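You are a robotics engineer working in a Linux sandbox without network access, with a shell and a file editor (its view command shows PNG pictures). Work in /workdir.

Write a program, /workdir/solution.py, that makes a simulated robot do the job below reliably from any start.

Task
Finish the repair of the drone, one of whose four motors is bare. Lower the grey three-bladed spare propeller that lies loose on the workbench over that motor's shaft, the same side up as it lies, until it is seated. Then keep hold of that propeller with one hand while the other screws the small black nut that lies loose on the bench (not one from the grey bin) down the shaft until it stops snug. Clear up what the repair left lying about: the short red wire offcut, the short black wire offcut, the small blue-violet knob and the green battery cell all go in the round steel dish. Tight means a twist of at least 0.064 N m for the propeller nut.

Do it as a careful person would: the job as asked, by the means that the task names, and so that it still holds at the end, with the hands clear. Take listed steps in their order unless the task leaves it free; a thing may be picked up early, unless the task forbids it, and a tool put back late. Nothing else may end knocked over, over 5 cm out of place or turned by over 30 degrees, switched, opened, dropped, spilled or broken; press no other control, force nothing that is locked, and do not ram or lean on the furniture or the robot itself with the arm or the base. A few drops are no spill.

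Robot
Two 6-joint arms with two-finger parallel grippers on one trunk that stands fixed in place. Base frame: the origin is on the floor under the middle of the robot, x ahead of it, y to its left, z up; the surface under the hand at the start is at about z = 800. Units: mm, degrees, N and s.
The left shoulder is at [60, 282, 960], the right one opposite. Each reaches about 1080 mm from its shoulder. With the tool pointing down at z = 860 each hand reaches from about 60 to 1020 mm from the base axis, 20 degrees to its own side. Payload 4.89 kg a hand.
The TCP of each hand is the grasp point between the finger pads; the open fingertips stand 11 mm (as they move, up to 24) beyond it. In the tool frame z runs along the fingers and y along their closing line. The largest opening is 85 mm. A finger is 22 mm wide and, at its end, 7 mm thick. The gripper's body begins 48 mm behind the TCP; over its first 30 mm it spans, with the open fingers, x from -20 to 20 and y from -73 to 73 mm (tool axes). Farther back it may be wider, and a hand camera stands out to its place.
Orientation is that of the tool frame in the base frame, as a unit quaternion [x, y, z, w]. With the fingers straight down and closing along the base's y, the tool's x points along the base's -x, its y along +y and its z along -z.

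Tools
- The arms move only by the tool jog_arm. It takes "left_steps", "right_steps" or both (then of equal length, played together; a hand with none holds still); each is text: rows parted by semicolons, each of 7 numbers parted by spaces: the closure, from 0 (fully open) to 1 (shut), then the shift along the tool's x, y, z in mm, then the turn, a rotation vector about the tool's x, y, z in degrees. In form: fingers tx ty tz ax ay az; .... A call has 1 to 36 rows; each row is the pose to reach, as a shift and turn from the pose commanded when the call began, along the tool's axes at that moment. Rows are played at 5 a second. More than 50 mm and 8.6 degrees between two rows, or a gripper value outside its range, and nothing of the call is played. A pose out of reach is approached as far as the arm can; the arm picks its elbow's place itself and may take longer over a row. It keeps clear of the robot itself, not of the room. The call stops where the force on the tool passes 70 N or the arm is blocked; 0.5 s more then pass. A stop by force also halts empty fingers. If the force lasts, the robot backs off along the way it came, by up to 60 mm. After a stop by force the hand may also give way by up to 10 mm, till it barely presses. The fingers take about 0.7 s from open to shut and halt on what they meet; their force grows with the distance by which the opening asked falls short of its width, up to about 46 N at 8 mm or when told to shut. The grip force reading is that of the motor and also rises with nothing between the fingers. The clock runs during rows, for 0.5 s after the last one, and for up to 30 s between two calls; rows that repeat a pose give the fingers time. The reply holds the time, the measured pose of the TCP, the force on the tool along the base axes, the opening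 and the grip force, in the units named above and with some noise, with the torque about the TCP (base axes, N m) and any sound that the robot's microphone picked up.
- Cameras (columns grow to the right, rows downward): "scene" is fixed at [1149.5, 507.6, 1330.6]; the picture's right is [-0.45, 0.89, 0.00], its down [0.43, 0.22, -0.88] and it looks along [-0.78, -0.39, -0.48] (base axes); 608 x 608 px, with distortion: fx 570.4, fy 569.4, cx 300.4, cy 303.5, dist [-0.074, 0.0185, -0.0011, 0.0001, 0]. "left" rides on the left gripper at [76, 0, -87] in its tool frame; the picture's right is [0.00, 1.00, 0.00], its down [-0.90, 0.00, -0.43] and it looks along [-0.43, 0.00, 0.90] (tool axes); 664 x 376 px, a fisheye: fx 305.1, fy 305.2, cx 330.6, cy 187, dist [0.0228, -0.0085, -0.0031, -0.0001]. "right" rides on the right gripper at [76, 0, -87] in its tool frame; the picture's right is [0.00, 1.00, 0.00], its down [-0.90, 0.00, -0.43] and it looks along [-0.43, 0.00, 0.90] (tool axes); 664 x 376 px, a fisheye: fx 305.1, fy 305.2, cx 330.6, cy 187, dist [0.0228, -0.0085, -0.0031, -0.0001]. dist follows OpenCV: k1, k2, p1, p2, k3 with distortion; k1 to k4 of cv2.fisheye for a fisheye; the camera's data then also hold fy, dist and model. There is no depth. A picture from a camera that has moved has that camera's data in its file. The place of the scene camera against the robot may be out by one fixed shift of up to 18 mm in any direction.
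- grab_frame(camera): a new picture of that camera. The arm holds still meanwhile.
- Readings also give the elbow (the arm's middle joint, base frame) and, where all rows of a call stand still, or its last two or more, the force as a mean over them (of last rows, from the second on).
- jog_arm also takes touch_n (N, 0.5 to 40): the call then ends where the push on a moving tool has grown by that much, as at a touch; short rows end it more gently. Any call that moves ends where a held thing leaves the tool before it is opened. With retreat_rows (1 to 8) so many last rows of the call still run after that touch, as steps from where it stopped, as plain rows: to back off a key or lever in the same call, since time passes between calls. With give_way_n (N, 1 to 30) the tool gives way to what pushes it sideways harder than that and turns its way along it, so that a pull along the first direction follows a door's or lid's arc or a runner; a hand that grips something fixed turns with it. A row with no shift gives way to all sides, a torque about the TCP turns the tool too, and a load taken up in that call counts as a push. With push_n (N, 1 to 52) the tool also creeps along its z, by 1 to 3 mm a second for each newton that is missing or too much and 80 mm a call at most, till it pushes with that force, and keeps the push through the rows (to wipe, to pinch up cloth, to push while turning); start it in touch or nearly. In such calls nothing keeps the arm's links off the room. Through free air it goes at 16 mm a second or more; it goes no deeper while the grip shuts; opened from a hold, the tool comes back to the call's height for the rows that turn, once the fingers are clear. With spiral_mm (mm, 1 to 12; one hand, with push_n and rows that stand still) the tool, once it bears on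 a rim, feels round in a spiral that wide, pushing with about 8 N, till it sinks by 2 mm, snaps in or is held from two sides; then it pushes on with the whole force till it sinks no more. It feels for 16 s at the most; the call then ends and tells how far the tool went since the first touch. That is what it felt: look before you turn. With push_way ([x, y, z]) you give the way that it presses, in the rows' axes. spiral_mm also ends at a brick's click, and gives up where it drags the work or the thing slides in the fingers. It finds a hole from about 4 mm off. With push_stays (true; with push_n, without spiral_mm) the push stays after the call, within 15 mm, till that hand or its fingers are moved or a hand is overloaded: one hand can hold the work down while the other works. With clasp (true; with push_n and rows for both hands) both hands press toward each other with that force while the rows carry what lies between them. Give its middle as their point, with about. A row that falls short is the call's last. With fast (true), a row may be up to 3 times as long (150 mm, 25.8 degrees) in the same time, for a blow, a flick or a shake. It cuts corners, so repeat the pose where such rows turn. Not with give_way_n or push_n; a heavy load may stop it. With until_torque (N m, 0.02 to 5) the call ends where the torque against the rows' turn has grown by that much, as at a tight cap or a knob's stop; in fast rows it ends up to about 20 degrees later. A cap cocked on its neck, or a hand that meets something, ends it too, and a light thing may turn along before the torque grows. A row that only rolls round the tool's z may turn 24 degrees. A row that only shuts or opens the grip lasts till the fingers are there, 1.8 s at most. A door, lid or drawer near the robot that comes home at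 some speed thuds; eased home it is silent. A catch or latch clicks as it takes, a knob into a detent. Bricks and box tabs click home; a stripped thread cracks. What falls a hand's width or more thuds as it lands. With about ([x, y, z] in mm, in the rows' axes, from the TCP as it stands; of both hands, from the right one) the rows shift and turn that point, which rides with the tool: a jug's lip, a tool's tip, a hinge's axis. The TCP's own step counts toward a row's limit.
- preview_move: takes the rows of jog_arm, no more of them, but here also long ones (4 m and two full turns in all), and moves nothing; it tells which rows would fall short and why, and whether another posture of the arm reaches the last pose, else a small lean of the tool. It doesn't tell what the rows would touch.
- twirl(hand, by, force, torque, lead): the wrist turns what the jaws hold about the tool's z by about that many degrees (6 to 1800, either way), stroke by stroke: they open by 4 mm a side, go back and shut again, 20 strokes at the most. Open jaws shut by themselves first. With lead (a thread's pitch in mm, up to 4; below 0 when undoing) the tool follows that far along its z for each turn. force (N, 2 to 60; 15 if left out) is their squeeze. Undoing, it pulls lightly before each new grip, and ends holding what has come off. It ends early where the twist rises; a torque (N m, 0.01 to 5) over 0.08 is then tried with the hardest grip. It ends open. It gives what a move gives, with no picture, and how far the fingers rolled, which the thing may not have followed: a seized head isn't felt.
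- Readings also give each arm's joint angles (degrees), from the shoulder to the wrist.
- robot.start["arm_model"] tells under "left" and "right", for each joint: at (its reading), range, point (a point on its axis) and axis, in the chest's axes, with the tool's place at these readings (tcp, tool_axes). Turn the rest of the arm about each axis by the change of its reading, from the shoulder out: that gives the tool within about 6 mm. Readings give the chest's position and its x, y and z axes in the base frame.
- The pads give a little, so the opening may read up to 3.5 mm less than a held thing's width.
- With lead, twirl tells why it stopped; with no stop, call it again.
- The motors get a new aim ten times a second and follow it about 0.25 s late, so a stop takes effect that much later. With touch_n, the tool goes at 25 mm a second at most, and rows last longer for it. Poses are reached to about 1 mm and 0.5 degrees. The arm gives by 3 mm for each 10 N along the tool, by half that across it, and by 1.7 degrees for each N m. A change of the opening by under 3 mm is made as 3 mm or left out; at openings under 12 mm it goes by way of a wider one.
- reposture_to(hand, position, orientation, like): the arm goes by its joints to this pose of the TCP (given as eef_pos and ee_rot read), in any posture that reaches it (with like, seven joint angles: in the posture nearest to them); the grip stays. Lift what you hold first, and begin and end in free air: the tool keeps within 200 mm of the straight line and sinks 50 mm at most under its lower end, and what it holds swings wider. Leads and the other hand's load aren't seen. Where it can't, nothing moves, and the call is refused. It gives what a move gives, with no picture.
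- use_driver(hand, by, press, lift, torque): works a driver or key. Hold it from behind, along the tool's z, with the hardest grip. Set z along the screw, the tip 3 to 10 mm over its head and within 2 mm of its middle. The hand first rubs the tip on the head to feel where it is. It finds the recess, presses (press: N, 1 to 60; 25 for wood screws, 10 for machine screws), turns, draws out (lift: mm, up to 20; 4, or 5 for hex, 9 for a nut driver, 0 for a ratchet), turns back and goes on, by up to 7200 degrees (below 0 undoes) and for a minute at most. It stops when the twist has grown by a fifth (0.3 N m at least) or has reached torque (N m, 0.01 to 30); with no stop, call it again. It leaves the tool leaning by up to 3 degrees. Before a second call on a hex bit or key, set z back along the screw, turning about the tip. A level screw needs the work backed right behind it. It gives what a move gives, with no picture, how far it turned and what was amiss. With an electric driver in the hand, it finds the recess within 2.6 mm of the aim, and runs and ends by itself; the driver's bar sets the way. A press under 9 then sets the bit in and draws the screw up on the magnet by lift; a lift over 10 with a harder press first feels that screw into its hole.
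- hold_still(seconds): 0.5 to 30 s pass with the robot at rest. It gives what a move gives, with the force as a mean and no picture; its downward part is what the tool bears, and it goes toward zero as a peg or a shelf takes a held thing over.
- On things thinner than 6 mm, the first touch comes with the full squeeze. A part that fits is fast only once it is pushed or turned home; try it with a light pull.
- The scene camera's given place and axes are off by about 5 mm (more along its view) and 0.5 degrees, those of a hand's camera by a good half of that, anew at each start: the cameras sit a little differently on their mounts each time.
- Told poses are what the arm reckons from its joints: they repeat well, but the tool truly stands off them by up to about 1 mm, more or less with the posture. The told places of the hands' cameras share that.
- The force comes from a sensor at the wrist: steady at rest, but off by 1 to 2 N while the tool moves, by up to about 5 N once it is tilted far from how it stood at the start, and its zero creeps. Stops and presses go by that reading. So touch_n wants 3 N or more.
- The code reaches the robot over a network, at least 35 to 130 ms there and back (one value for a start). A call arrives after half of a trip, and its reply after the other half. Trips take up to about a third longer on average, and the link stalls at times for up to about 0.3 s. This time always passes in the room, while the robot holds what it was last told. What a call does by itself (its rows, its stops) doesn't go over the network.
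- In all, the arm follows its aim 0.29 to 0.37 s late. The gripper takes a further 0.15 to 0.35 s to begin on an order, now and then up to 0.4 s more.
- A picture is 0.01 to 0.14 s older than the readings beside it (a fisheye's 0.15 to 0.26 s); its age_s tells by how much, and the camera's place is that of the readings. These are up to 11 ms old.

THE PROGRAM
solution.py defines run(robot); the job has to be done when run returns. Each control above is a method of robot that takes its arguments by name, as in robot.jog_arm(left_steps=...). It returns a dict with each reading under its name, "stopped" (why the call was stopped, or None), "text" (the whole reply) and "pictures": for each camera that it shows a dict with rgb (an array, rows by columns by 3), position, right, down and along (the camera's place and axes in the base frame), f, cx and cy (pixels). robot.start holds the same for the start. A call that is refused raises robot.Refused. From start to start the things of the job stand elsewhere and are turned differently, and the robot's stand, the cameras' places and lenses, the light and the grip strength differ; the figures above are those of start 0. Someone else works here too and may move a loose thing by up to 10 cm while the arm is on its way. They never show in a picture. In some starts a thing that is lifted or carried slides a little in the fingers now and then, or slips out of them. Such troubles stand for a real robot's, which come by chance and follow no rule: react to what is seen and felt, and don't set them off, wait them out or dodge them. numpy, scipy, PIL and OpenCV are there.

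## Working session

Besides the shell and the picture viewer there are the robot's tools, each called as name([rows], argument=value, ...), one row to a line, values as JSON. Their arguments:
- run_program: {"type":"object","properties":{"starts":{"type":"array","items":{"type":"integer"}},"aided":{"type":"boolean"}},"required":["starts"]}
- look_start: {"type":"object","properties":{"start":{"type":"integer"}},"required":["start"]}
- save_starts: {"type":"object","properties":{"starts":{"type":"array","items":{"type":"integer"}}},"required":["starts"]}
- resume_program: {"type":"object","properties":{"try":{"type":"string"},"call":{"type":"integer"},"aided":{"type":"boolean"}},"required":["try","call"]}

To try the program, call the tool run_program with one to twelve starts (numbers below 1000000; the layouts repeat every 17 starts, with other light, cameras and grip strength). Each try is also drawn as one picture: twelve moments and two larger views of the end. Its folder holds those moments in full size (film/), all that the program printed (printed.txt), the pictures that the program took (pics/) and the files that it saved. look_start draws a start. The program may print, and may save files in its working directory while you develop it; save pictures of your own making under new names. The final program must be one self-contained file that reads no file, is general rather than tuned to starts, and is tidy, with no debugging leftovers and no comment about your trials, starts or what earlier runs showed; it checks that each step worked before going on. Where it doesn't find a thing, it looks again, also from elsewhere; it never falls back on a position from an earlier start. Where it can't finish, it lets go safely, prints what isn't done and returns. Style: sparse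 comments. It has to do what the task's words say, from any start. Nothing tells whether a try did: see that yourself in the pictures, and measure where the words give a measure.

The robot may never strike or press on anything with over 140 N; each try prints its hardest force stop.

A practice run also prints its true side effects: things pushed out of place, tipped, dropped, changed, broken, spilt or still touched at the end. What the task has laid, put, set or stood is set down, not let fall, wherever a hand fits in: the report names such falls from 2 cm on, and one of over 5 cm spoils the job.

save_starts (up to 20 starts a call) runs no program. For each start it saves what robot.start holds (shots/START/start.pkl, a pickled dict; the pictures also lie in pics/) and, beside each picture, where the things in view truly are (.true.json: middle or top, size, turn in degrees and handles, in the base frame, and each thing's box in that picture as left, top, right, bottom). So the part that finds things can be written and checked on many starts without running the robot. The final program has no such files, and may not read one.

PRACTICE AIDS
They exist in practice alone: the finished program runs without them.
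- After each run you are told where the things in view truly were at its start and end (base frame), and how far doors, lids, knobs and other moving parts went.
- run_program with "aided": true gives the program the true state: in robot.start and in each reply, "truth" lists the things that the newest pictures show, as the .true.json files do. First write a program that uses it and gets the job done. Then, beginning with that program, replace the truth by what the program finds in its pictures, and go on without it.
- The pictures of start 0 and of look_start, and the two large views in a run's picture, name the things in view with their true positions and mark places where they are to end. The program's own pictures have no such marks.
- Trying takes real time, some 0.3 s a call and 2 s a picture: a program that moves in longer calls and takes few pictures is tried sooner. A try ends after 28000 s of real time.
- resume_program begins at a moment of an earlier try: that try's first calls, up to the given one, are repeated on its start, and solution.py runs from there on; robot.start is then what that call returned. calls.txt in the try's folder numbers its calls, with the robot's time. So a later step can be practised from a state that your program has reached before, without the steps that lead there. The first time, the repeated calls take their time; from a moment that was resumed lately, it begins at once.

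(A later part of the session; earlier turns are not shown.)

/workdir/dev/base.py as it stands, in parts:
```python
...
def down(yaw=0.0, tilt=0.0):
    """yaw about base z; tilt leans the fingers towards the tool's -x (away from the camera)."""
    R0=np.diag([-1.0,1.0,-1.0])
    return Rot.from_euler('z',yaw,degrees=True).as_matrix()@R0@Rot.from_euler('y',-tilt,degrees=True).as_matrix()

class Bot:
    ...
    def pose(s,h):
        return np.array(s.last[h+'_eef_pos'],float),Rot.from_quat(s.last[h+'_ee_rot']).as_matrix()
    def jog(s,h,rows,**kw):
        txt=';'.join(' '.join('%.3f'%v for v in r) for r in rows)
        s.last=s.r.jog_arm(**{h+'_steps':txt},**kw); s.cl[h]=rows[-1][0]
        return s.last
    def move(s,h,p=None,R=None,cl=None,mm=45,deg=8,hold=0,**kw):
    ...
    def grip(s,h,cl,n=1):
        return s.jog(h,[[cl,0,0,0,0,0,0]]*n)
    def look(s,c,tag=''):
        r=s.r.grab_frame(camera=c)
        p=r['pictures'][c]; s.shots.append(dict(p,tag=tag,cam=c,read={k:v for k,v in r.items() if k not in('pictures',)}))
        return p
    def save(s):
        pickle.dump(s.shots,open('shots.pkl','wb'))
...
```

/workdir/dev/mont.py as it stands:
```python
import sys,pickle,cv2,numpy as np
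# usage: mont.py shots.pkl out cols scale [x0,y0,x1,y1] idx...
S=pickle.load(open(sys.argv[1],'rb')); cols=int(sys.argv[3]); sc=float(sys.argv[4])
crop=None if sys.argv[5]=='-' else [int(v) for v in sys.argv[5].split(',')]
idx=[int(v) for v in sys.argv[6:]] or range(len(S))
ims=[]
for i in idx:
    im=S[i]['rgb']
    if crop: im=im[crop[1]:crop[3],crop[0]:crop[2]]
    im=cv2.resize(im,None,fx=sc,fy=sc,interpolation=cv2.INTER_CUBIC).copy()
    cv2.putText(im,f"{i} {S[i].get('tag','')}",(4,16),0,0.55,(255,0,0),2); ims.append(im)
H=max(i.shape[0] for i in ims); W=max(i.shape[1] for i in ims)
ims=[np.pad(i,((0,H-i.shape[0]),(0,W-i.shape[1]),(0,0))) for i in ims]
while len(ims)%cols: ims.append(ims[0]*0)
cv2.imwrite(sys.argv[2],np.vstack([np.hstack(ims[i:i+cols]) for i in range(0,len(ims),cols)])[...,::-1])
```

View /workdir/v/a.png

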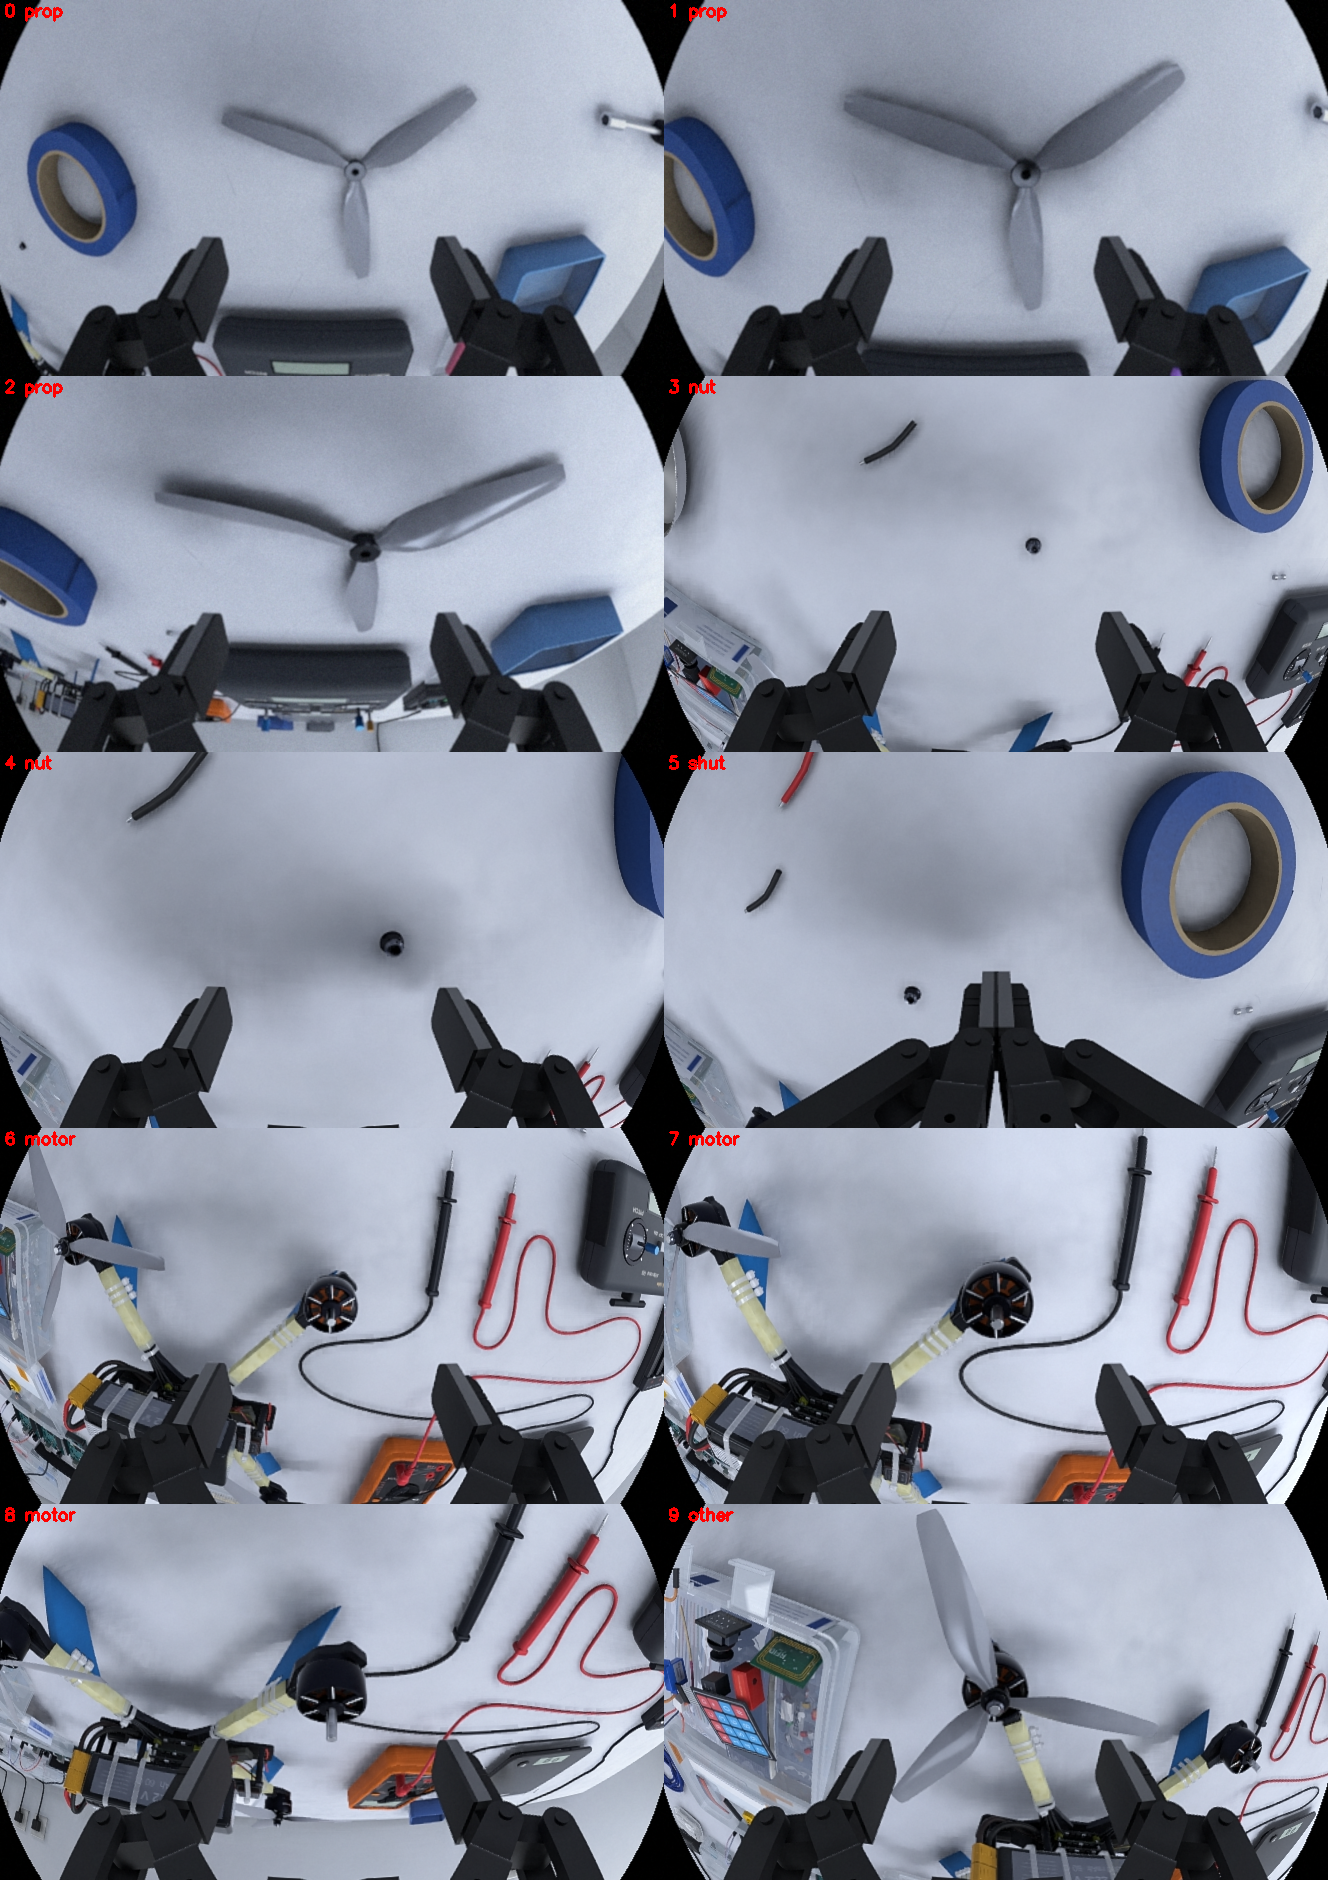

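```bash
cd /workdir; cat > dev/zoom.py <<'E'
import sys,pickle,cv2,numpy as np
# zoom.py shots out cols size half  idx:x:y ...
S=pickle.load(open(sys.argv[1],'rb')); cols=int(sys.argv[3]); size=int(sys.argv[4]); h=int(sys.argv[5])
ims=[]
for a in sys.argv[6:]:
    i,x,y=[int(v) for v in a.split(':')]
    im=np.pad(S[i]['rgb'],((h,h),(h,h),(0,0)))[y:y+2*h,x:x+2*h]
    im=(255*(im/255.)**0.6).astype(np.uint8)
    im=cv2.resize(im,(size,size),interpolation=cv2.INTER_CUBIC).copy()
    cv2.putText(im,f"{i} {S[i].get('tag','')}",(4,16),0,0.55,(255,0,0),2); ims.append(im)
while len(ims)%cols: ims.append(ims[0]*0)
cv2.imwrite(sys.argv[2],np.vstack([np.hstack(ims[i:i+cols]) for i in range(0,len(ims),cols)])[...,::-1])
E
python3 dev/zoom.py runs/002_start0/shots.pkl v/a.png 4 360 45 0:355:171 1:361:174 2:366:172 4:392:192 6:331:178 7:332:175 8:331:190 9:330:195
```

```text
(no output)
```

View /workdir/v/a.png

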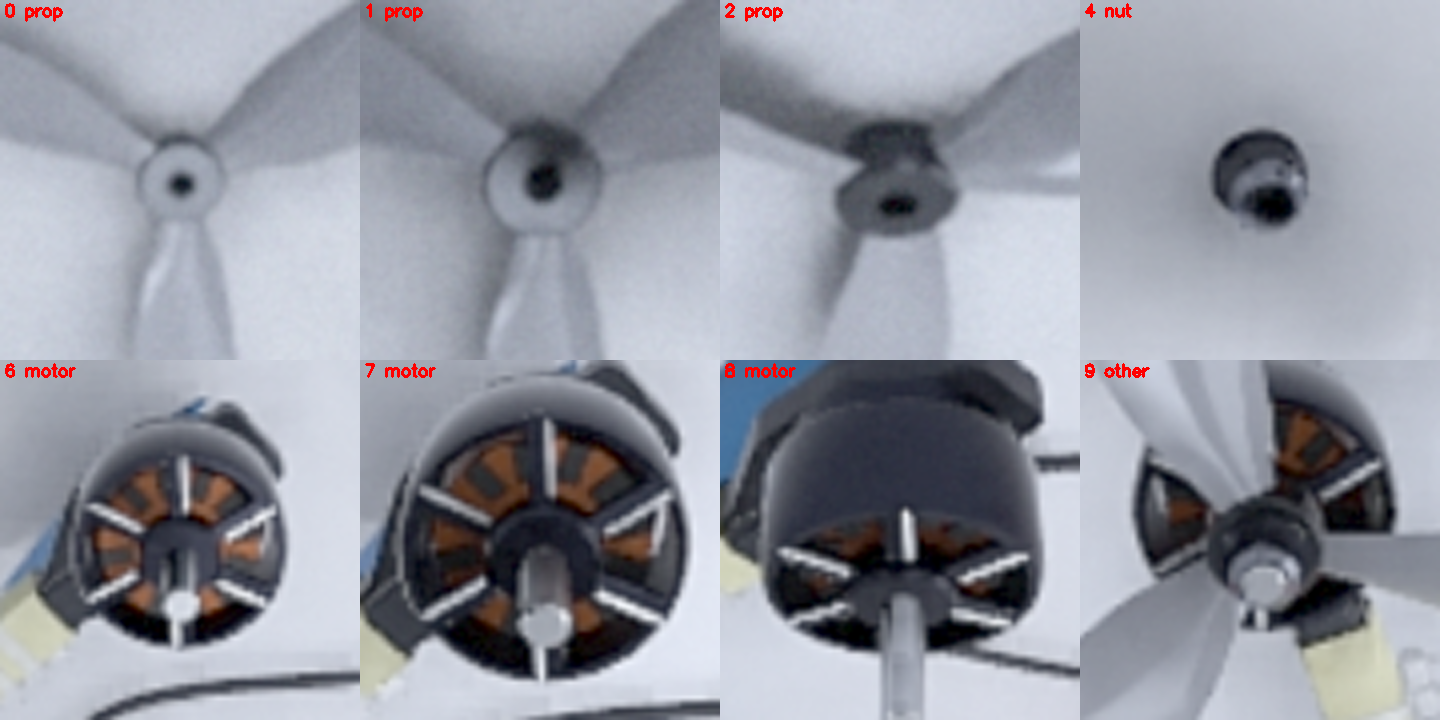

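```bash
cd /workdir; cat > dev/cam.py <<'E'
import numpy as np, cv2
class View:
    def __init__(s,p):
        s.rgb=np.asarray(p['rgb']); s.o=np.array(p['position'],float)
        M=np.array([p['right'],p['down'],p['along']],float).T
        U,_,Vt=np.linalg.svd(M); s.M=U@Vt
        s.f=np.array([p['f'],p.get('fy',p['f'])]); s.c=np.array([p['cx'],p['cy']]); s.k=np.array(p['dist'],float); s.model=p['model']
    def px(s,P):
        q=(np.asarray(P,float)-s.o)@s.M
        if s.model=='fisheye':
            r=np.hypot(q[...,0],q[...,1])+1e-9; t=np.arctan2(r,q[...,2]); k=s.k
            d=t*(1+k[0]*t**2+k[1]*t**4+k[2]*t**6+k[3]*t**8)
            return q[...,:2]*(d/r)[...,None]*s.f+s.c
        x=q[...,0]/q[...,2]; y=q[...,1]/q[...,2]; r2=x*x+y*y; k=s.k
        g=1+k[0]*r2+k[1]*r2**2+k[4]*r2**3
        return np.stack([x*g+2*k[2]*x*y+k[3]*(r2+2*x*x),y*g+k[2]*(r2+2*y*y)+2*k[3]*x*y],-1)*s.f+s.c
    def ray(s,uv):
        m=(np.asarray(uv,float)-s.c)/s.f; d=np.linalg.norm(m,axis=-1)+1e-9; t=d.copy(); k=s.k
        for _ in range(8): t=d/(1+k[0]*t**2+k[1]*t**4+k[2]*t**6+k[3]*t**8)
        q=np.concatenate([m*(np.sin(t)/d)[...,None],np.cos(t)[...,None]],-1)
        return q@s.M.T
    def hit(s,uv,z):
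        d=s.ray(uv); return s.o+d*((z-s.o[2])/d[...,2])[...,None]
    def ortho(s,c,half,res,z):
        g=np.arange(-half,half+1e-6,res); X,Y=np.meshgrid(c[0]+g,c[1]+g,indexing='ij')
        uv=s.px(np.stack([X,Y,np.full_like(X,z)],-1)).astype(np.float32)
        return cv2.remap(s.rgb,uv[...,0],uv[...,1],cv2.INTER_CUBIC)
def tri(vs,uvs):
    A=np.zeros((3,3)); b=np.zeros(3)
    for v,uv in zip(vs,uvs):
        d=v.ray(np.array(uv,float)); N=np.eye(3)-np.outer(d,d); A+=N; b+=N@v.o
    P=np.linalg.solve(A,b); return P,[np.round(v.px(P)-uv,2) for v,uv in zip(vs,uvs)]
E
cat > dev/m1.py <<'E'
import sys; sys.path.insert(0,'dev')
from cam import *; import pickle
S=pickle.load(open('runs/002_start0/shots.pkl','rb')); V=[View(s) for s in S]
def z2(cx,cy,x,y): return (cx-45+(x%360)/4-0.375,cy-45+(y%360)/4-0.375)
print('bore',tri(V[:3],[z2(355,171,181,184),z2(361,174,543,181),z2(366,172,897,205)]))
print('shaft top',tri(V[6:8],[z2(331,178,181,606),z2(332,175,546,625)]))
print('boss',tri(V[6:9],[z2(331,178,181,553),z2(332,175,546,557),z2(331,190,902,597)]))
for z in (883,885,887): print(z,V[6].hit(np.array(z2(331,178,181,606)),z),V[7].hit(np.array(z2(332,175,546,625)),z))
print(V[4].hit(np.array([392,192.]),802))
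ims=[V[i].ortho([481,427],100,0.3,805) for i in (0,1)]
for im in ims:
    for k in range(-100,101,10):
        p=int((k+100)/0.3); im[p,::6]=(255,0,0); im[::6,p]=(255,0,0)
cv2.imwrite('v/a.png',np.hstack(ims)[...,::-1])
E
python3 dev/m1.py
```

```text
bore (array([478.41977163, 441.7479616 , 807.78845221]), [array([-0.72,  0.22]), array([ 0.23, -0.22]), array([ 0.8 , -0.04])])
shaft top (array([745.86634401,  78.02824788, 893.36354929]), [array([0.4 , 0.11]), array([-0.58, -0.16])])
boss (array([750.142728  ,  77.99167953, 867.6665755 ]), [array([0.05, 0.69]), array([-0.78, -0.94]), array([0.67, 0.  ])])
883 [750.96507661  77.90020871 883.        ] [751.2398252   78.28372909 883.        ]
885 [749.96880842  77.88448888 885.        ] [750.21519606  78.27483701 885.        ]
887 [748.97254023  77.86876906 887.        ] [749.19056692  78.26594494 887.        ]
[569.39535731  50.84540136 802.        ]
```

View /workdir/v/a.png

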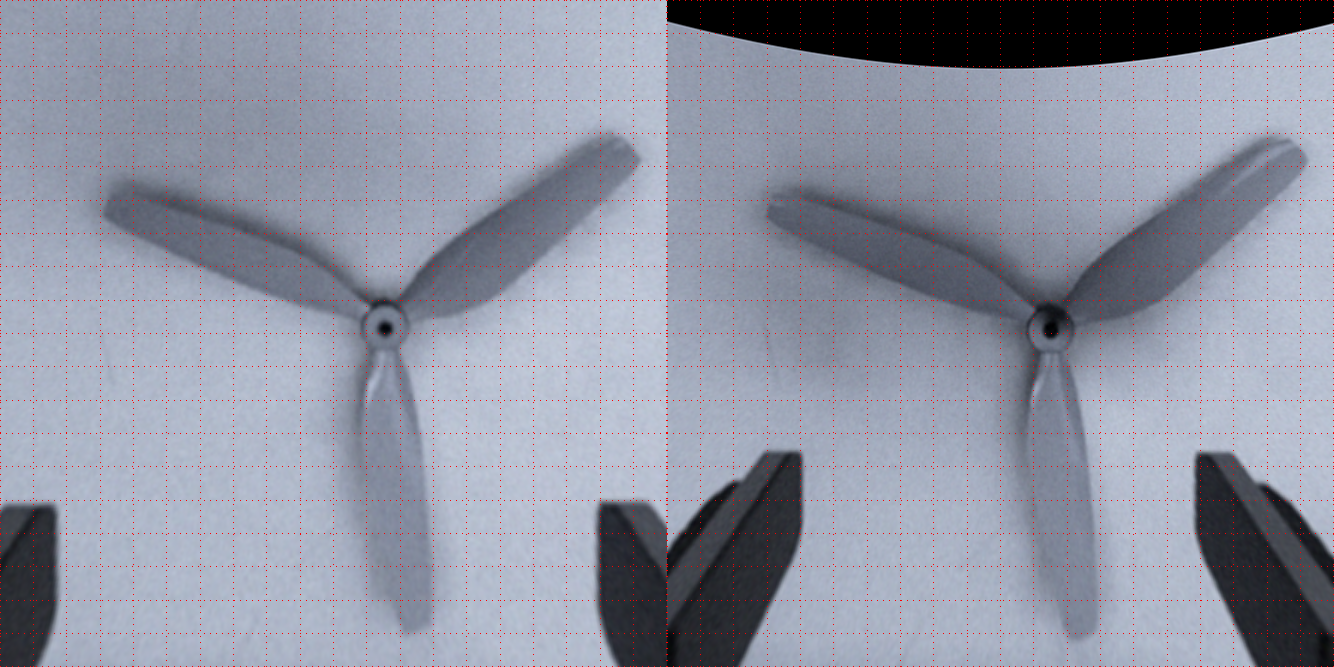

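```bash
cd /workdir; cat > dev/e2.py <<'E'
def truth(b,name,pick=0):
    T=[t for t in b.r.start['truth'] if t['name']==name]
    return T
def spin(b,h,p,y0,y1,tilt=0):
    n=int(np.ceil(abs(y1-y0)/170))
    for k in range(1,n+1): b.move(h,p,down(y0+(y1-y0)*k/n,tilt))
def darkblob(p,near,half=250):
    v=View(p); im=v.ortho(near,half,1.0,803).astype(np.float32)
    g=im.mean(2); bg=cv2.medianBlur(g.astype(np.uint8),61).astype(np.float32)+1
    n,l,st,c=cv2.connectedComponentsWithStats((g/bg<0.5).astype(np.uint8))
    out=[]
    for i in range(1,n):
        if 40<st[i,4]<160 and max(st[i,2:4])<17:
            x,y=int(c[i,0]),int(c[i,1])
            w=(g/bg)[max(y-16,0):y+17,max(x-16,0):x+17]
            out.append(((w<0.7).sum(),np.array([near[0]-half+c[i,1],near[1]-half+c[i,0]])))
    out.sort(key=lambda o:np.linalg.norm(o[1]-near)+o[0])
    return out[0][1]
def run(robot):
    b=Bot(robot)
    M=np.array(max([t['centre'] for t in truth(b,'drone motor')],key=lambda c:c[1]),float)
    P=np.array(truth(b,'clockwise spare propeller')[0]['centre'],float)
    b.move('left',[380,380,1020],down(0,-25)); b.look('left','surveyL')
    b.move('right',[460,-120,1020],down(0,-25)); p=b.look('right','surveyR')
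    N=darkblob(p,M[:2]+[-180,-40],150); print('nut',N)
    b.move('right',[680,-80,1040],down(0,-25)); p=b.look('right','surveyD')
    def around(h,q,yaws,tag):
        y=0
        b.move(h,[q[0],q[1],960],down(0))
        for y1 in yaws:
            spin(b,h,[q[0],q[1],q[2]] if y1==y else [q[0],q[1],q[2]],y,y1) if y1!=y else b.move(h,q,down(y))
            y=y1; b.move(h,q,down(y),hold=1); b.st(h,tag); b.look(h,f'{tag}{y1}')
        spin(b,h,q,y,0); b.move(h,[q[0],q[1],960],down(0))
    around('right',[M[0],M[1],925],[0,90,-90],'motorR')
    around('right',[N[0],N[1],865],[0,90,-90],'nut')
    for nm in ['wire offcut','control knob','lithium cell','steel parts dish']:
        for t in truth(b,nm)[:2]:
            c=t['centre']
            if c[1]>300: continue
            b.move('right',[c[0]+20,c[1],915],down(0)); b.look('right',nm)
    b.move('right',[450,-350,1000],down(0))
    b.move('left',[P[0],P[1],960],down(0))
    around('left',[P[0]+10,P[1],880],[0,90,-90],'prop')
    around('left',[M[0],M[1],925],[0,90,-90],'motorL')
    b.save()
E
cat dev/base.py dev/cam.py dev/e2.py > solution.py
```

```text
(no output)
```

run_program(starts=[1], aided=true)

```text
start 1: the program ran to its end; ended at 101 s after 70 calls; force stops 0; side effects: none; picture: runs/003_start1/film.png
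truly, at the start (base frame, mm): drone motor middle [802.0, 77.0, 859.0], turned to 0.0 degrees (shut 0.0, open 360.0); clockwise spare propeller middle [517.0, 402.0, 805.0], turned -157.0 degrees; lithium cell middle [494.0, -18.0, 809.0], turned -81.0 degrees; steel parts dish middle [538.0, -263.0, 815.0], turned -100.0 degrees; control knob middle [600.0, -68.0, 810.0], turned 84.0 degrees; wire offcut middle [565.0, 54.0, 802.0], turned -4.0 degrees; wire offcut middle [704.0, -142.0, 802.0], turned -94.0 degrees; masking tape middle [540.0, 220.0, 812.0], turned -180.0 degrees; deep kit box catch middle [686.0, -254.0, 854.0], turned to 90.0 degrees (shut 0.0, open 90.0); pitch stick middle [738.0, 364.0, 861.0], turned to 0.0 degrees (shut -28.0, open 28.0); deep kit box catch middle [651.0, -334.0, 854.0], turned to 90.0 degrees (shut 0.0, open 90.0); servo plug middle [666.0, -338.0, 857.0], turned 167.0 degrees; propeller nut middle [751.0, -110.0, 879.0], turned -180.0 degrees; radio power switch middle [734.0, 414.0, 846.0], slid to -0.0 (shut 0.0, open 8.0); joystick module middle [712.0, -294.0, 851.0], turned 67.0 degrees; anticlockwise propeller middle [742.0, -97.0, 873.0], turned -180.0 degrees
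truly, at the end (base frame, mm): drone motor middle [802.0, 77.0, 859.0], turned to 0.0 degrees (shut 0.0, open 360.0); clockwise spare propeller middle [517.0, 402.0, 805.0], turned -157.0 degrees; lithium cell middle [494.0, -18.0, 809.0], turned -81.0 degrees; steel parts dish middle [538.0, -263.0, 815.0], turned -100.0 degrees; control knob middle [600.0, -68.0, 810.0], turned 84.0 degrees; wire offcut middle [565.0, 54.0, 802.0], turned -4.0 degrees; wire offcut middle [704.0, -142.0, 802.0], turned -94.0 degrees; test probe middle [756.0, 165.0, 805.0], turned 177.0 degrees; quadcopter drone middle [900.0, -48.0, 858.0], turned 166.0 degrees; propeller nut middle [751.0, -110.0, 879.0], turned -180.0 degrees; test probe middle [766.0, 221.0, 805.0], turned 174.0 degrees; drone battery plug middle [861.0, -117.0, 897.0], turned 166.0 degrees; anticlockwise propeller middle [742.0, -97.0, 873.0], turned -180.0 degrees; black battery lead middle [873.0, -118.0, 915.0]; black power lead middle [866.0, -100.0, 858.0]; drone power socket middle [861.0, -117.0, 885.0], turned 166.0 degrees
truly, parts that move: drone motor turns from 0 (shut) to 360 (open) degrees: 0 at the start, 0 to 0 on the way, 0 at the end; deep kit box catch turns from 0 (shut) to 90 (open) degrees: 90 at the start, 90 to 90 on the way, 90 at the end; pitch stick turns from -28 (shut) to 28 (open) degrees: 0 at the start, 0 to 0 on the way, 0 at the end; deep kit box catch turns from 0 (shut) to 90 (open) degrees: 90 at the start, 90 to 90 on the way, 90 at the end; radio power switch slides from 0 (shut) to 8 (open) mm: -0 at the start, -0 to -0 on the way, -0 at the end; drone motor turns from 0 (shut) to 360 (open) degrees: 0 at the start, 0 to 0 on the way, 0 at the end; thumb stick turns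 from -25 (shut) to 25 (open) degrees: -0 at the start, -0 to -0 on the way, -0 at the end; drone motor turns from 0 (shut) to 360 (open) degrees: -0 at the start, -0 to -0 on the way, -0 at the end
nut [604.06666667 180.61333333]
motorR right 9.9 [802.2, 78.1, 925.0] F [-0.2, 0.0, 0.6] T [0.0, -0.03, 0.01] op 85.2 gf 0.0 j [25.3, 68.2, 0.0, 14.7, 82.9, 90.2, 25.1] None
motorR right 14.5 [802.1, 76.7, 924.6] F [0.2, -0.3, 0.4] T [0.04, 0.03, 0.0] op 85.2 gf 0.1 j [25.1, 67.7, 0.0, 15.6, 83.3, 89.8, -64.8] None
motorR right 22.0 [801.9, 77.4, 924.4] F [0.4, 0.2, 0.0] T [-0.03, 0.07, 0.02] op 85.2 gf 0.0 j [25.2, 68.3, 0.0, 14.4, 82.5, 89.8, 115.5] None
nut right 30.4 [604.7, 180.1, 864.3] F [0.4, 0.3, 0.4] T [-0.05, 0.06, 0.03] op 85.2 gf 0.0 j [38.3, 50.6, 0.0, 57.7, 108.0, 90.1, 38.5] None
nut right 34.8 [604.1, 180.8, 865.3] F [0.5, 0.3, -0.1] T [-0.03, 0.07, 0.01] op 85.2 gf 0.0 j [38.3, 50.4, 0.0, 58.1, 108.4, 89.9, -51.5] None
nut right 42.3 [603.9, 180.3, 865.3] F [0.3, 0.6, -0.5] T [-0.07, 0.04, 0.01] op 85.2 gf 0.0 j [38.3, 50.3, 0.0, 58.3, 108.7, 89.9, 128.3] None
prop left 61.9 [526.9, 403.2, 879.1] F [-0.8, -0.3, -0.1] T [0.03, -0.1, 0.0] op 85.2 gf 0.0 j [-14.6, 7.3, 0.0, 124.3, 131.7, 90.0, -14.8] None
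prop left 66.3 [527.3, 402.2, 879.5] F [-0.2, 0.3, 0.0] T [-0.04, -0.04, 0.03] op 85.2 gf 0.0 j [-14.4, 7.4, 0.0, 124.1, 131.4, 90.1, 75.6] None
prop left 73.8 [526.3, 402.3, 880.3] F [-0.1, 0.5, -0.2] T [-0.08, -0.02, 0.01] op 85.2 gf 0.0 j [-14.5, 7.0, 0.0, 124.6, 132.0, 90.1, -104.3] None
motorL left 83.1 [802.1, 77.7, 924.4] F [-0.5, -0.3, 0.0] T [0.03, -0.06, 0.01] op 85.2 gf 0.0 j [15.3, 48.9, 0.0, 51.9, 101.0, 90.0, 15.4] None
motorL left 89.2 [801.9, 76.7, 925.6] F [0.3, 0.0, -0.6] T [0.01, 0.04, 0.02] op 85.2 gf 0.0 j [15.3, 49.0, 0.0, 51.4, 100.4, 89.6, 105.1] None
motorL left 96.8 [802.2, 76.9, 925.0] F [-0.7, -0.5, -0.1] T [0.06, -0.11, 0.02] op 85.2 gf 0.1 j [15.4, 49.1, 0.0, 51.4, 100.4, 90.0, -74.4] None
```

```bash
cd /workdir; python3 -c "
import pickle
for i,s in enumerate(pickle.load(open('runs/003_start1/shots.pkl','rb'))): print(i,s['tag'],end='; ')"; python3 dev/mont.py runs/003_start1/shots.pkl v/a.png 2 1.0 - 0 1 2 3 9 10
```

```text
0 surveyL; 1 surveyR; 2 surveyD; 3 motorR0; 4 motorR90; 5 motorR-90; 6 nut0; 7 nut90; 8 nut-90; 9 wire offcut; 10 wire offcut; 11 control knob; 12 lithium cell; 13 steel parts dish; 14 prop0; 15 prop90; 16 prop-90; 17 motorL0; 18 motorL90; 19 motorL-90; 
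```

View /workdir/v/a.png

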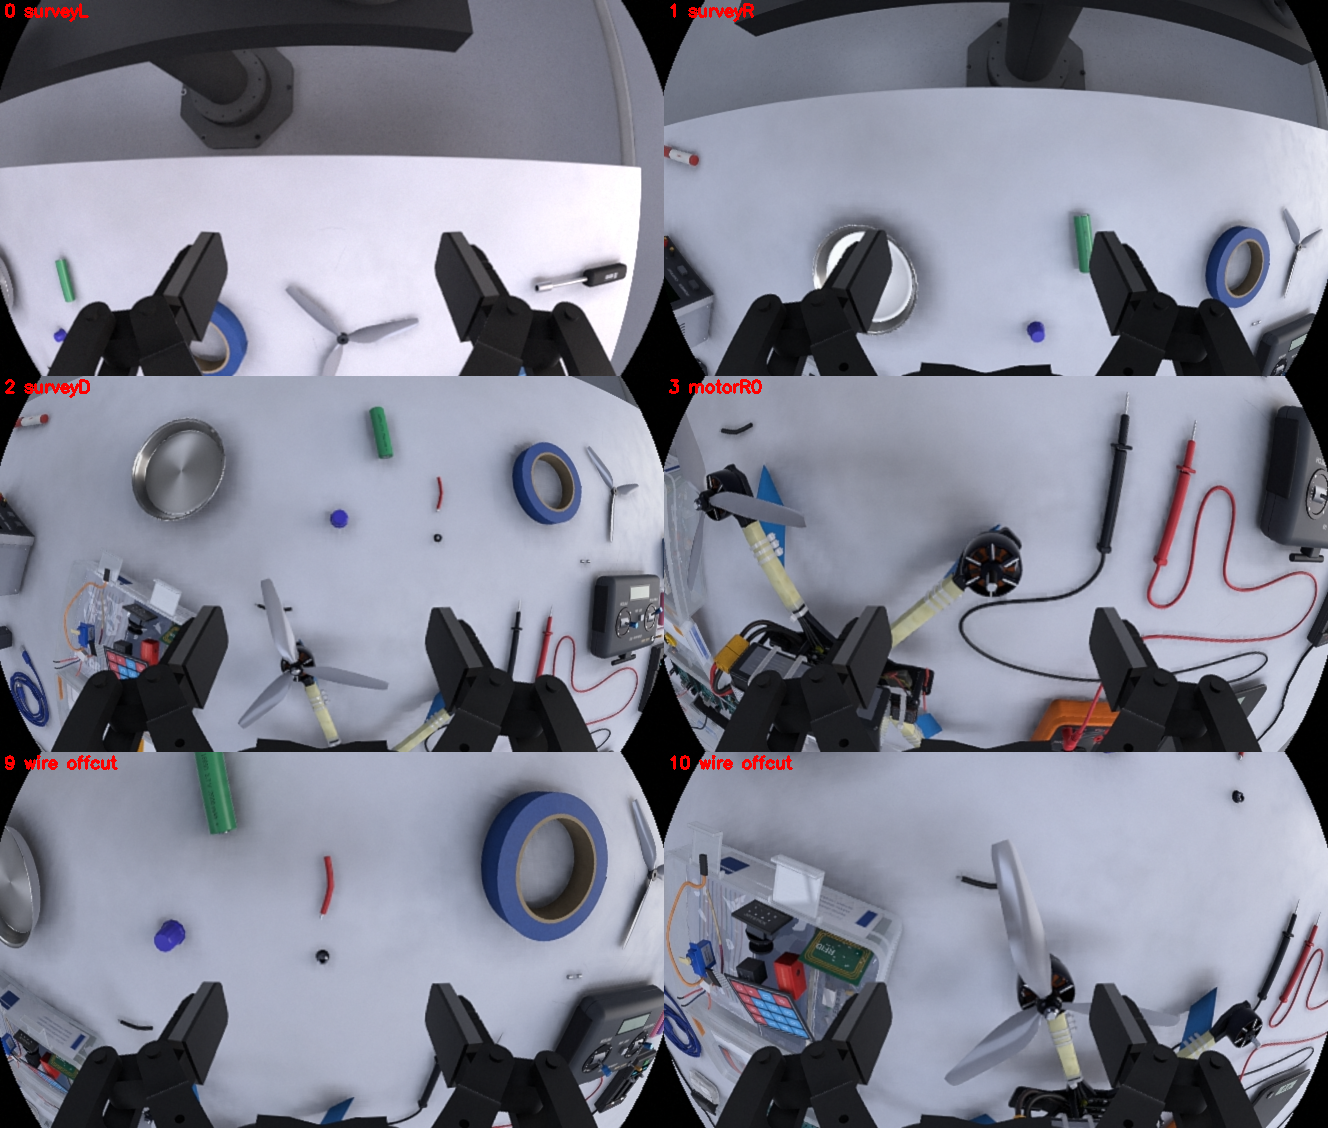

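```bash
cd /workdir; cat > dev/m2.py <<'E'
import sys; sys.path.insert(0,'dev')
from cam import *; import pickle
from scipy import ndimage as ni, optimize as op
S=pickle.load(open('runs/003_start1/shots.pkl','rb')); V=[View(s) for s in S]
ims=[V[i].ortho([802,77],25,0.2,867.5) for i in (3,4,5,17,18,19)]+[V[i].ortho([517+0,402],25,0.2,808) for i in ()]
h=V[14].hit(np.array([330.,187]),808); print(h)
ims+=[V[i].ortho([530,408],25,0.2,808) for i in (14,15,16)]
ims+=[V[i].ortho([606,53],12.5,0.1,802) for i in (2,9,10)]
ims=[(255*(i/255.)**0.7).astype(np.uint8) for i in ims]
cv2.imwrite('v/a.png',np.vstack([np.hstack(ims[:6]),np.hstack(ims[6:])])[...,::-1])
E
python3 dev/m2.py
```

```text
[526.17038496 402.65299156 808.        ]
```

View /workdir/v/a.png

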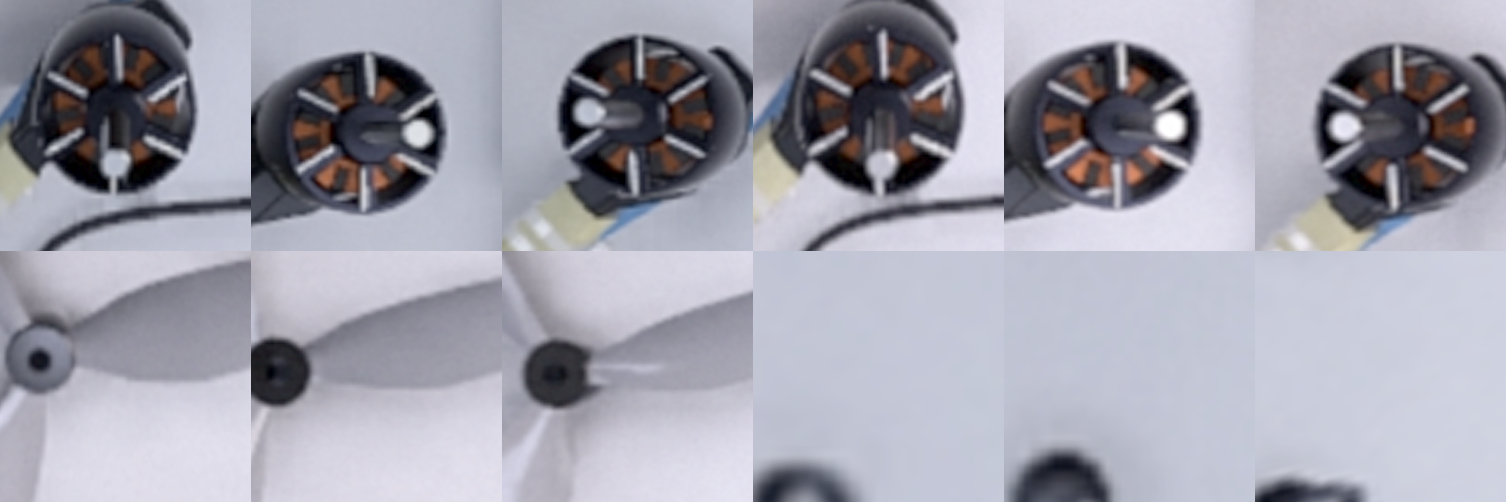

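```bash
cd /workdir; cat > dev/det.py <<'E'
from scipy import ndimage as ni, optimize as op
def grey(im): return im.astype(np.float32).mean(2)
def peak(s):
    i,j=np.unravel_index(np.argmax(s),s.shape); out=[float(i),float(j)]
    if 0<i<s.shape[0]-1 and 0<j<s.shape[1]-1:
        for k,(a,c) in enumerate([(s[i-1,j],s[i+1,j]),(s[i,j-1],s[i,j+1])]):
            out[k]+=0.5*(a-c)/min(a-2*s[i,j]+c,-1e-9)
    return np.array(out),s[i,j]
def spokes(v,c,half=12,z=867.5,res=0.3):
    H=half+21; g=grey(v.ortho(c,H,res,z)); n=int(19/res); a=np.arange(-n,n+1)*res; X,Y=np.meshgrid(a,a,indexing='ij')
    best=(-9,)
    m=int(round((H-half)/res))
    for ang in np.arange(0,60,2.0):
        K=np.zeros_like(X)
        for k in range(6):
            t=np.radians(ang+60*k); u=X*np.cos(t)+Y*np.sin(t); w=-X*np.sin(t)+Y*np.cos(t)
            K+=(1-(w/0.9)**2)*np.exp(-w*w/(2*0.81))*((u>7.5)&(u<15))
        s=cv2.filter2D(g,-1,(K/np.abs(K).sum()).astype(np.float32))[m:-m,m:-m]
        p,val=peak(s)
        if val>best[0]: best=(val,np.array(c[:2])-H+(p+m)*res,ang)
    return best
def rings(g,radii,res,sat=4.0,signed=None):
    g=cv2.GaussianBlur(g,(0,0),1.0); gx,gy=np.gradient(g/res); mag=np.hypot(gx,gy); w=1/(mag+sat)
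    out=0
    for k,r in enumerate(radii):
        n=int((r+1.5)/res)+1; a=np.arange(-n,n+1)*res; X,Y=np.meshgrid(a,a,indexing='ij'); R=np.hypot(X,Y)+1e-6
        B=np.exp(-((R-r)/(1.5*res))**2/2); B/=B.sum(); f=lambda i,K:cv2.filter2D(i.astype(np.float32),-1,K.astype(np.float32))
        if signed and signed[k]: out=out+signed[k]*(f(gx*w,B*X/R)+f(gy*w,B*Y/R))
        else:
            q=w/(mag+1e-6); out=out+f((gx*gx-gy*gy)*q,B*(X*X-Y*Y)/R**2)+f(2*gx*gy*q,B*2*X*Y/R**2)
    return out
def circle(v,c,z,radii,signed,half,res=0.2,sat=20):
    H=half+max(radii)+2; s=rings(grey(v.ortho(c,H,res,z)),radii,res,sat,signed); m=int(round((H-half)/res))
    p,val=peak(s[m:-m,m:-m]); return val,np.array(c[:2])-H+(p+m)*res
E
cat > dev/m3.py <<'E'
import sys,pickle
exec(open('dev/cam.py').read()); exec(open('dev/det.py').read())
from scipy.spatial.transform import Rotation as Rot
np.set_printoptions(precision=2,suppress=True)
S=pickle.load(open('runs/003_start1/shots.pkl','rb')); V=[View(s) for s in S]
import copy
def adj(v,x):
    w=copy.copy(v); w.o=v.o+v.M@x[:3]; w.M=v.M@Rot.from_rotvec(x[3:6],degrees=True).as_matrix(); return w
for idx in ((3,4,5),(17,18,19)):
    obs=[]
    for i in idx:
        val,c,ang=spokes(V[i],[802,77]); v2,t=circle(V[i],c,885,[2.4],[-1],4,sat=60)
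        print(i,round(val,1),c,ang,round(v2,2),t)
        obs+=[(i,0,V[i].px([*c,867.5])),(i,1,V[i].px([*t,885]))]
    def res(x):
        r=[(adj(V[i],x).px([x[6],x[7],[867.5,x[8]][k]])-uv)/0.3 for i,k,uv in obs]
        return np.concatenate(r+[x[:3]/2.5,x[3:6]/0.3])
    o=op.least_squares(res,np.r_[np.zeros(6),802,77,885]); print(o.x,res(o.x)*0.3)
    if idx[0]==17:
        for i in (14,15,16):
            w=adj(V[i],o.x)
            for r in (6.5,6.75,7.0): print(i,r,*circle(w,[526,390],808,[r,2.4],[0,1],6))
E
python3 dev/m3.py
```

```text
3 44.8 [800.    75.11] 58.0 0.59 [799.38  75.33]
4 45.9 [803.52  75.15] 58.0 0.67 [803.52  74.91]
5 43.4 [799.99  78.9 ] 56.0 0.61 [799.79  79.42]
[  1.74   1.47  -0.04  -0.05   0.04  -0.01 801.7   77.1  884.27] [ 0.25 -0.18 -0.14  0.1  -0.05  0.2  -0.02 -0.2  -0.24 -0.02  0.21  0.11
  0.21  0.18 -0.01 -0.05  0.04 -0.01]
17 50.1 [799.71  77.56] 58.0 0.57 [799.48  77.76]
18 50.2 [802.03  75.01] 58.0 0.69 [802.15  75.05]
19 51.8 [802.35  80.03] 58.0 0.66 [802.16  79.97]
[ -0.02   1.98  -0.11  -0.08  -0.03  -0.02 802.16  77.54 885.  ] [ 0.15 -0.07 -0.28  0.26 -0.04  0.08  0.19 -0.08 -0.19  0.01  0.16 -0.18
 -0.    0.24 -0.01 -0.08 -0.03 -0.02]
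14 6.5 1.199552 [529.38 390.69]
14 6.75 1.2356236 [529.27 390.71]
14 7.0 1.2459953 [529.23 390.7 ]
15 6.5 0.7489197 [529.35 390.34]
15 6.75 0.7828047 [529.37 390.32]
15 7.0 0.7754497 [529.37 390.3 ]
16 6.5 0.8963585 [529.53 391.09]
16 6.75 0.91726923 [529.52 391.11]
16 7.0 0.9039665 [529.5  391.11]
```

```bash
cd /workdir; cat > dev/x.py <<'E'
import copy
np.set_printoptions(precision=2,suppress=True)
def adj(v,x):
    w=copy.copy(v); w.o=v.o+v.M@x[:3]; w.M=v.M@Rot.from_rotvec(x[3:6],degrees=True).as_matrix(); return w
def truth(b,name): return [t for t in b.r.start['truth'] if t['name']==name]
def yaw_of(b,h):
    R=b.pose(h)[1]; return np.degrees(np.arctan2(-R[0,1],R[1,1]))
def spin(b,h,p,y0,y1):
    n=max(1,int(np.ceil(abs(y1-y0)/170)))
    for k in range(1,n+1): b.move(h,p,down(y0+(y1-y0)*k/n))
def calibrate(b,h,M):
    obs=[]; y=0
    b.move(h,[M[0],M[1],960],down(0))
    for y1 in (0,-90,90):
        spin(b,h,[M[0],M[1],925],y,y1); y=y1; b.move(h,hold=1)
        v=View(b.look(h,'cal')); val,c,ang=spokes(v,M); v2,t=circle(v,c,885,[2.4],[-1],4,sat=60)
        obs+=[(v,0,v.px([*c,867.5])),(v,1,v.px([*t,885]))]
    spin(b,h,[M[0],M[1],960],y,0)
    def res(x):
        r=[(adj(v,x).px([x[6],x[7],[867.5,x[8]][k]])-uv)/0.3 for v,k,uv in obs]
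        return np.concatenate(r+[x[:3]/2.5,x[3:6]/0.3])
    o=op.least_squares(res,np.r_[np.zeros(6),M[0],M[1],885]); print('cal',list(np.round(o.x,3)),np.abs(res(o.x)).max()*.3)
    return o.x[:6],o.x[6:]
def blade_angle(v,H,z=805):
    a=np.radians(np.arange(360)); r=np.arange(20,80,2.)
    P=np.stack([H[0]+np.outer(np.cos(a),r),H[1]+np.outer(np.sin(a),r),np.full((360,len(r)),z)],-1)
    uv=v.px(P).astype(np.float32); g=cv2.remap(grey(v.rgb),uv[...,0],uv[...,1],cv2.INTER_LINEAR,borderMode=cv2.BORDER_REPLICATE)
    e=np.abs(np.gradient(ni.gaussian_filter1d(g,0.7,axis=0,mode='wrap'),axis=0))/np.radians(1)/r; e=e/(e+6)
    hw=np.degrees(np.interp(r,[20,35,55,80],[7.5,8.7,8,6])/r)
    s=np.zeros(360)
    for j in range(len(r)):
        ee=ni.gaussian_filter1d(e[:,j],np.degrees(1.2/r[j]),mode='wrap')
        for sg in (-1,1): s+=np.roll(ee,int(round(sg*hw[j])))
    s=s.reshape(3,120).sum(0); return float(np.argmax(s))
def U(a): return np.array([np.cos(np.radians(a)),np.sin(np.radians(a)),0])
E
cat > dev/e3.py <<'E'
def run(robot):
    b=Bot(robot); h='left'
    M=np.array(max([t['centre'] for t in truth(b,'drone motor')],key=lambda c:c[1]),float)
    P=np.array(truth(b,'clockwise spare propeller')[0]['centre'],float)
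    b.move('right',[450,-300,1000],down(0))
    cal,S=calibrate(b,h,M)
    b.move(h,[P[0]+20,P[1],960],down(0)); b.move(h,[P[0]+20,P[1],890],down(0),hold=1)
    v=adj(View(b.look(h,'prop')),cal); val,H=circle(v,P,808,[6.9,2.4],[0,1],22); a=blade_angle(v,H); print('hub',val,H,a)
    a=min([(a+120*k+180)%360-180 for k in range(3)],key=abs); G=np.r_[H,0]+30*U(a)
    b.move(h,[G[0],G[1],835],down(a),cl=1-38/85,hold=1); b.st(h,'above'); print(G)
    for k in range(5):
        b.move(h,[G[0],G[1],830],down(a),hold=1); b.st(h,'fine')
    v=adj(View(b.look(h,'pre')),cal); print('hub',*circle(v,H,808,[6.9,2.4],[0,1],6))
    for k in range(9):
        b.jog(h,[[b.cl[h],0,0,1,0,0,0]]*3); b.st(h,'step')
        if b.last['left_force'][2]>6: break
    z=b.pose(h)[0][2]; b.move(h,[G[0],G[1],z+3]);  b.move(h,[G[0],G[1],z+1.5],down(a),hold=1); b.st(h,'ready')
    v=adj(View(b.look(h,'pre')),cal); print('hub',*circle(v,H,808,[6.9,2.4],[0,1],6))
    b.grip(h,1.0,3); b.st(h,'grip')
    v=adj(View(b.look(h,'grip')),cal); print('hub',*circle(v,H,808,[6.9,2.4],[0,1],6))
    b.move(h,b.pose(h)[0]+[0,0,30],mm=10,hold=1); b.st(h,'lift')
    v=adj(View(b.look(h,'lift')),cal); print('hub',*circle(v,H,838,[6.9,2.4],[0,1],6))
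    print([t for t in b.shots[-1]['read']['truth'] if 'spare' in t['name']])
    b.look('scene')
    b.save()
E
cat dev/base.py dev/cam.py dev/det.py dev/x.py dev/e3.py > solution.py
```

```text
(no output)
```

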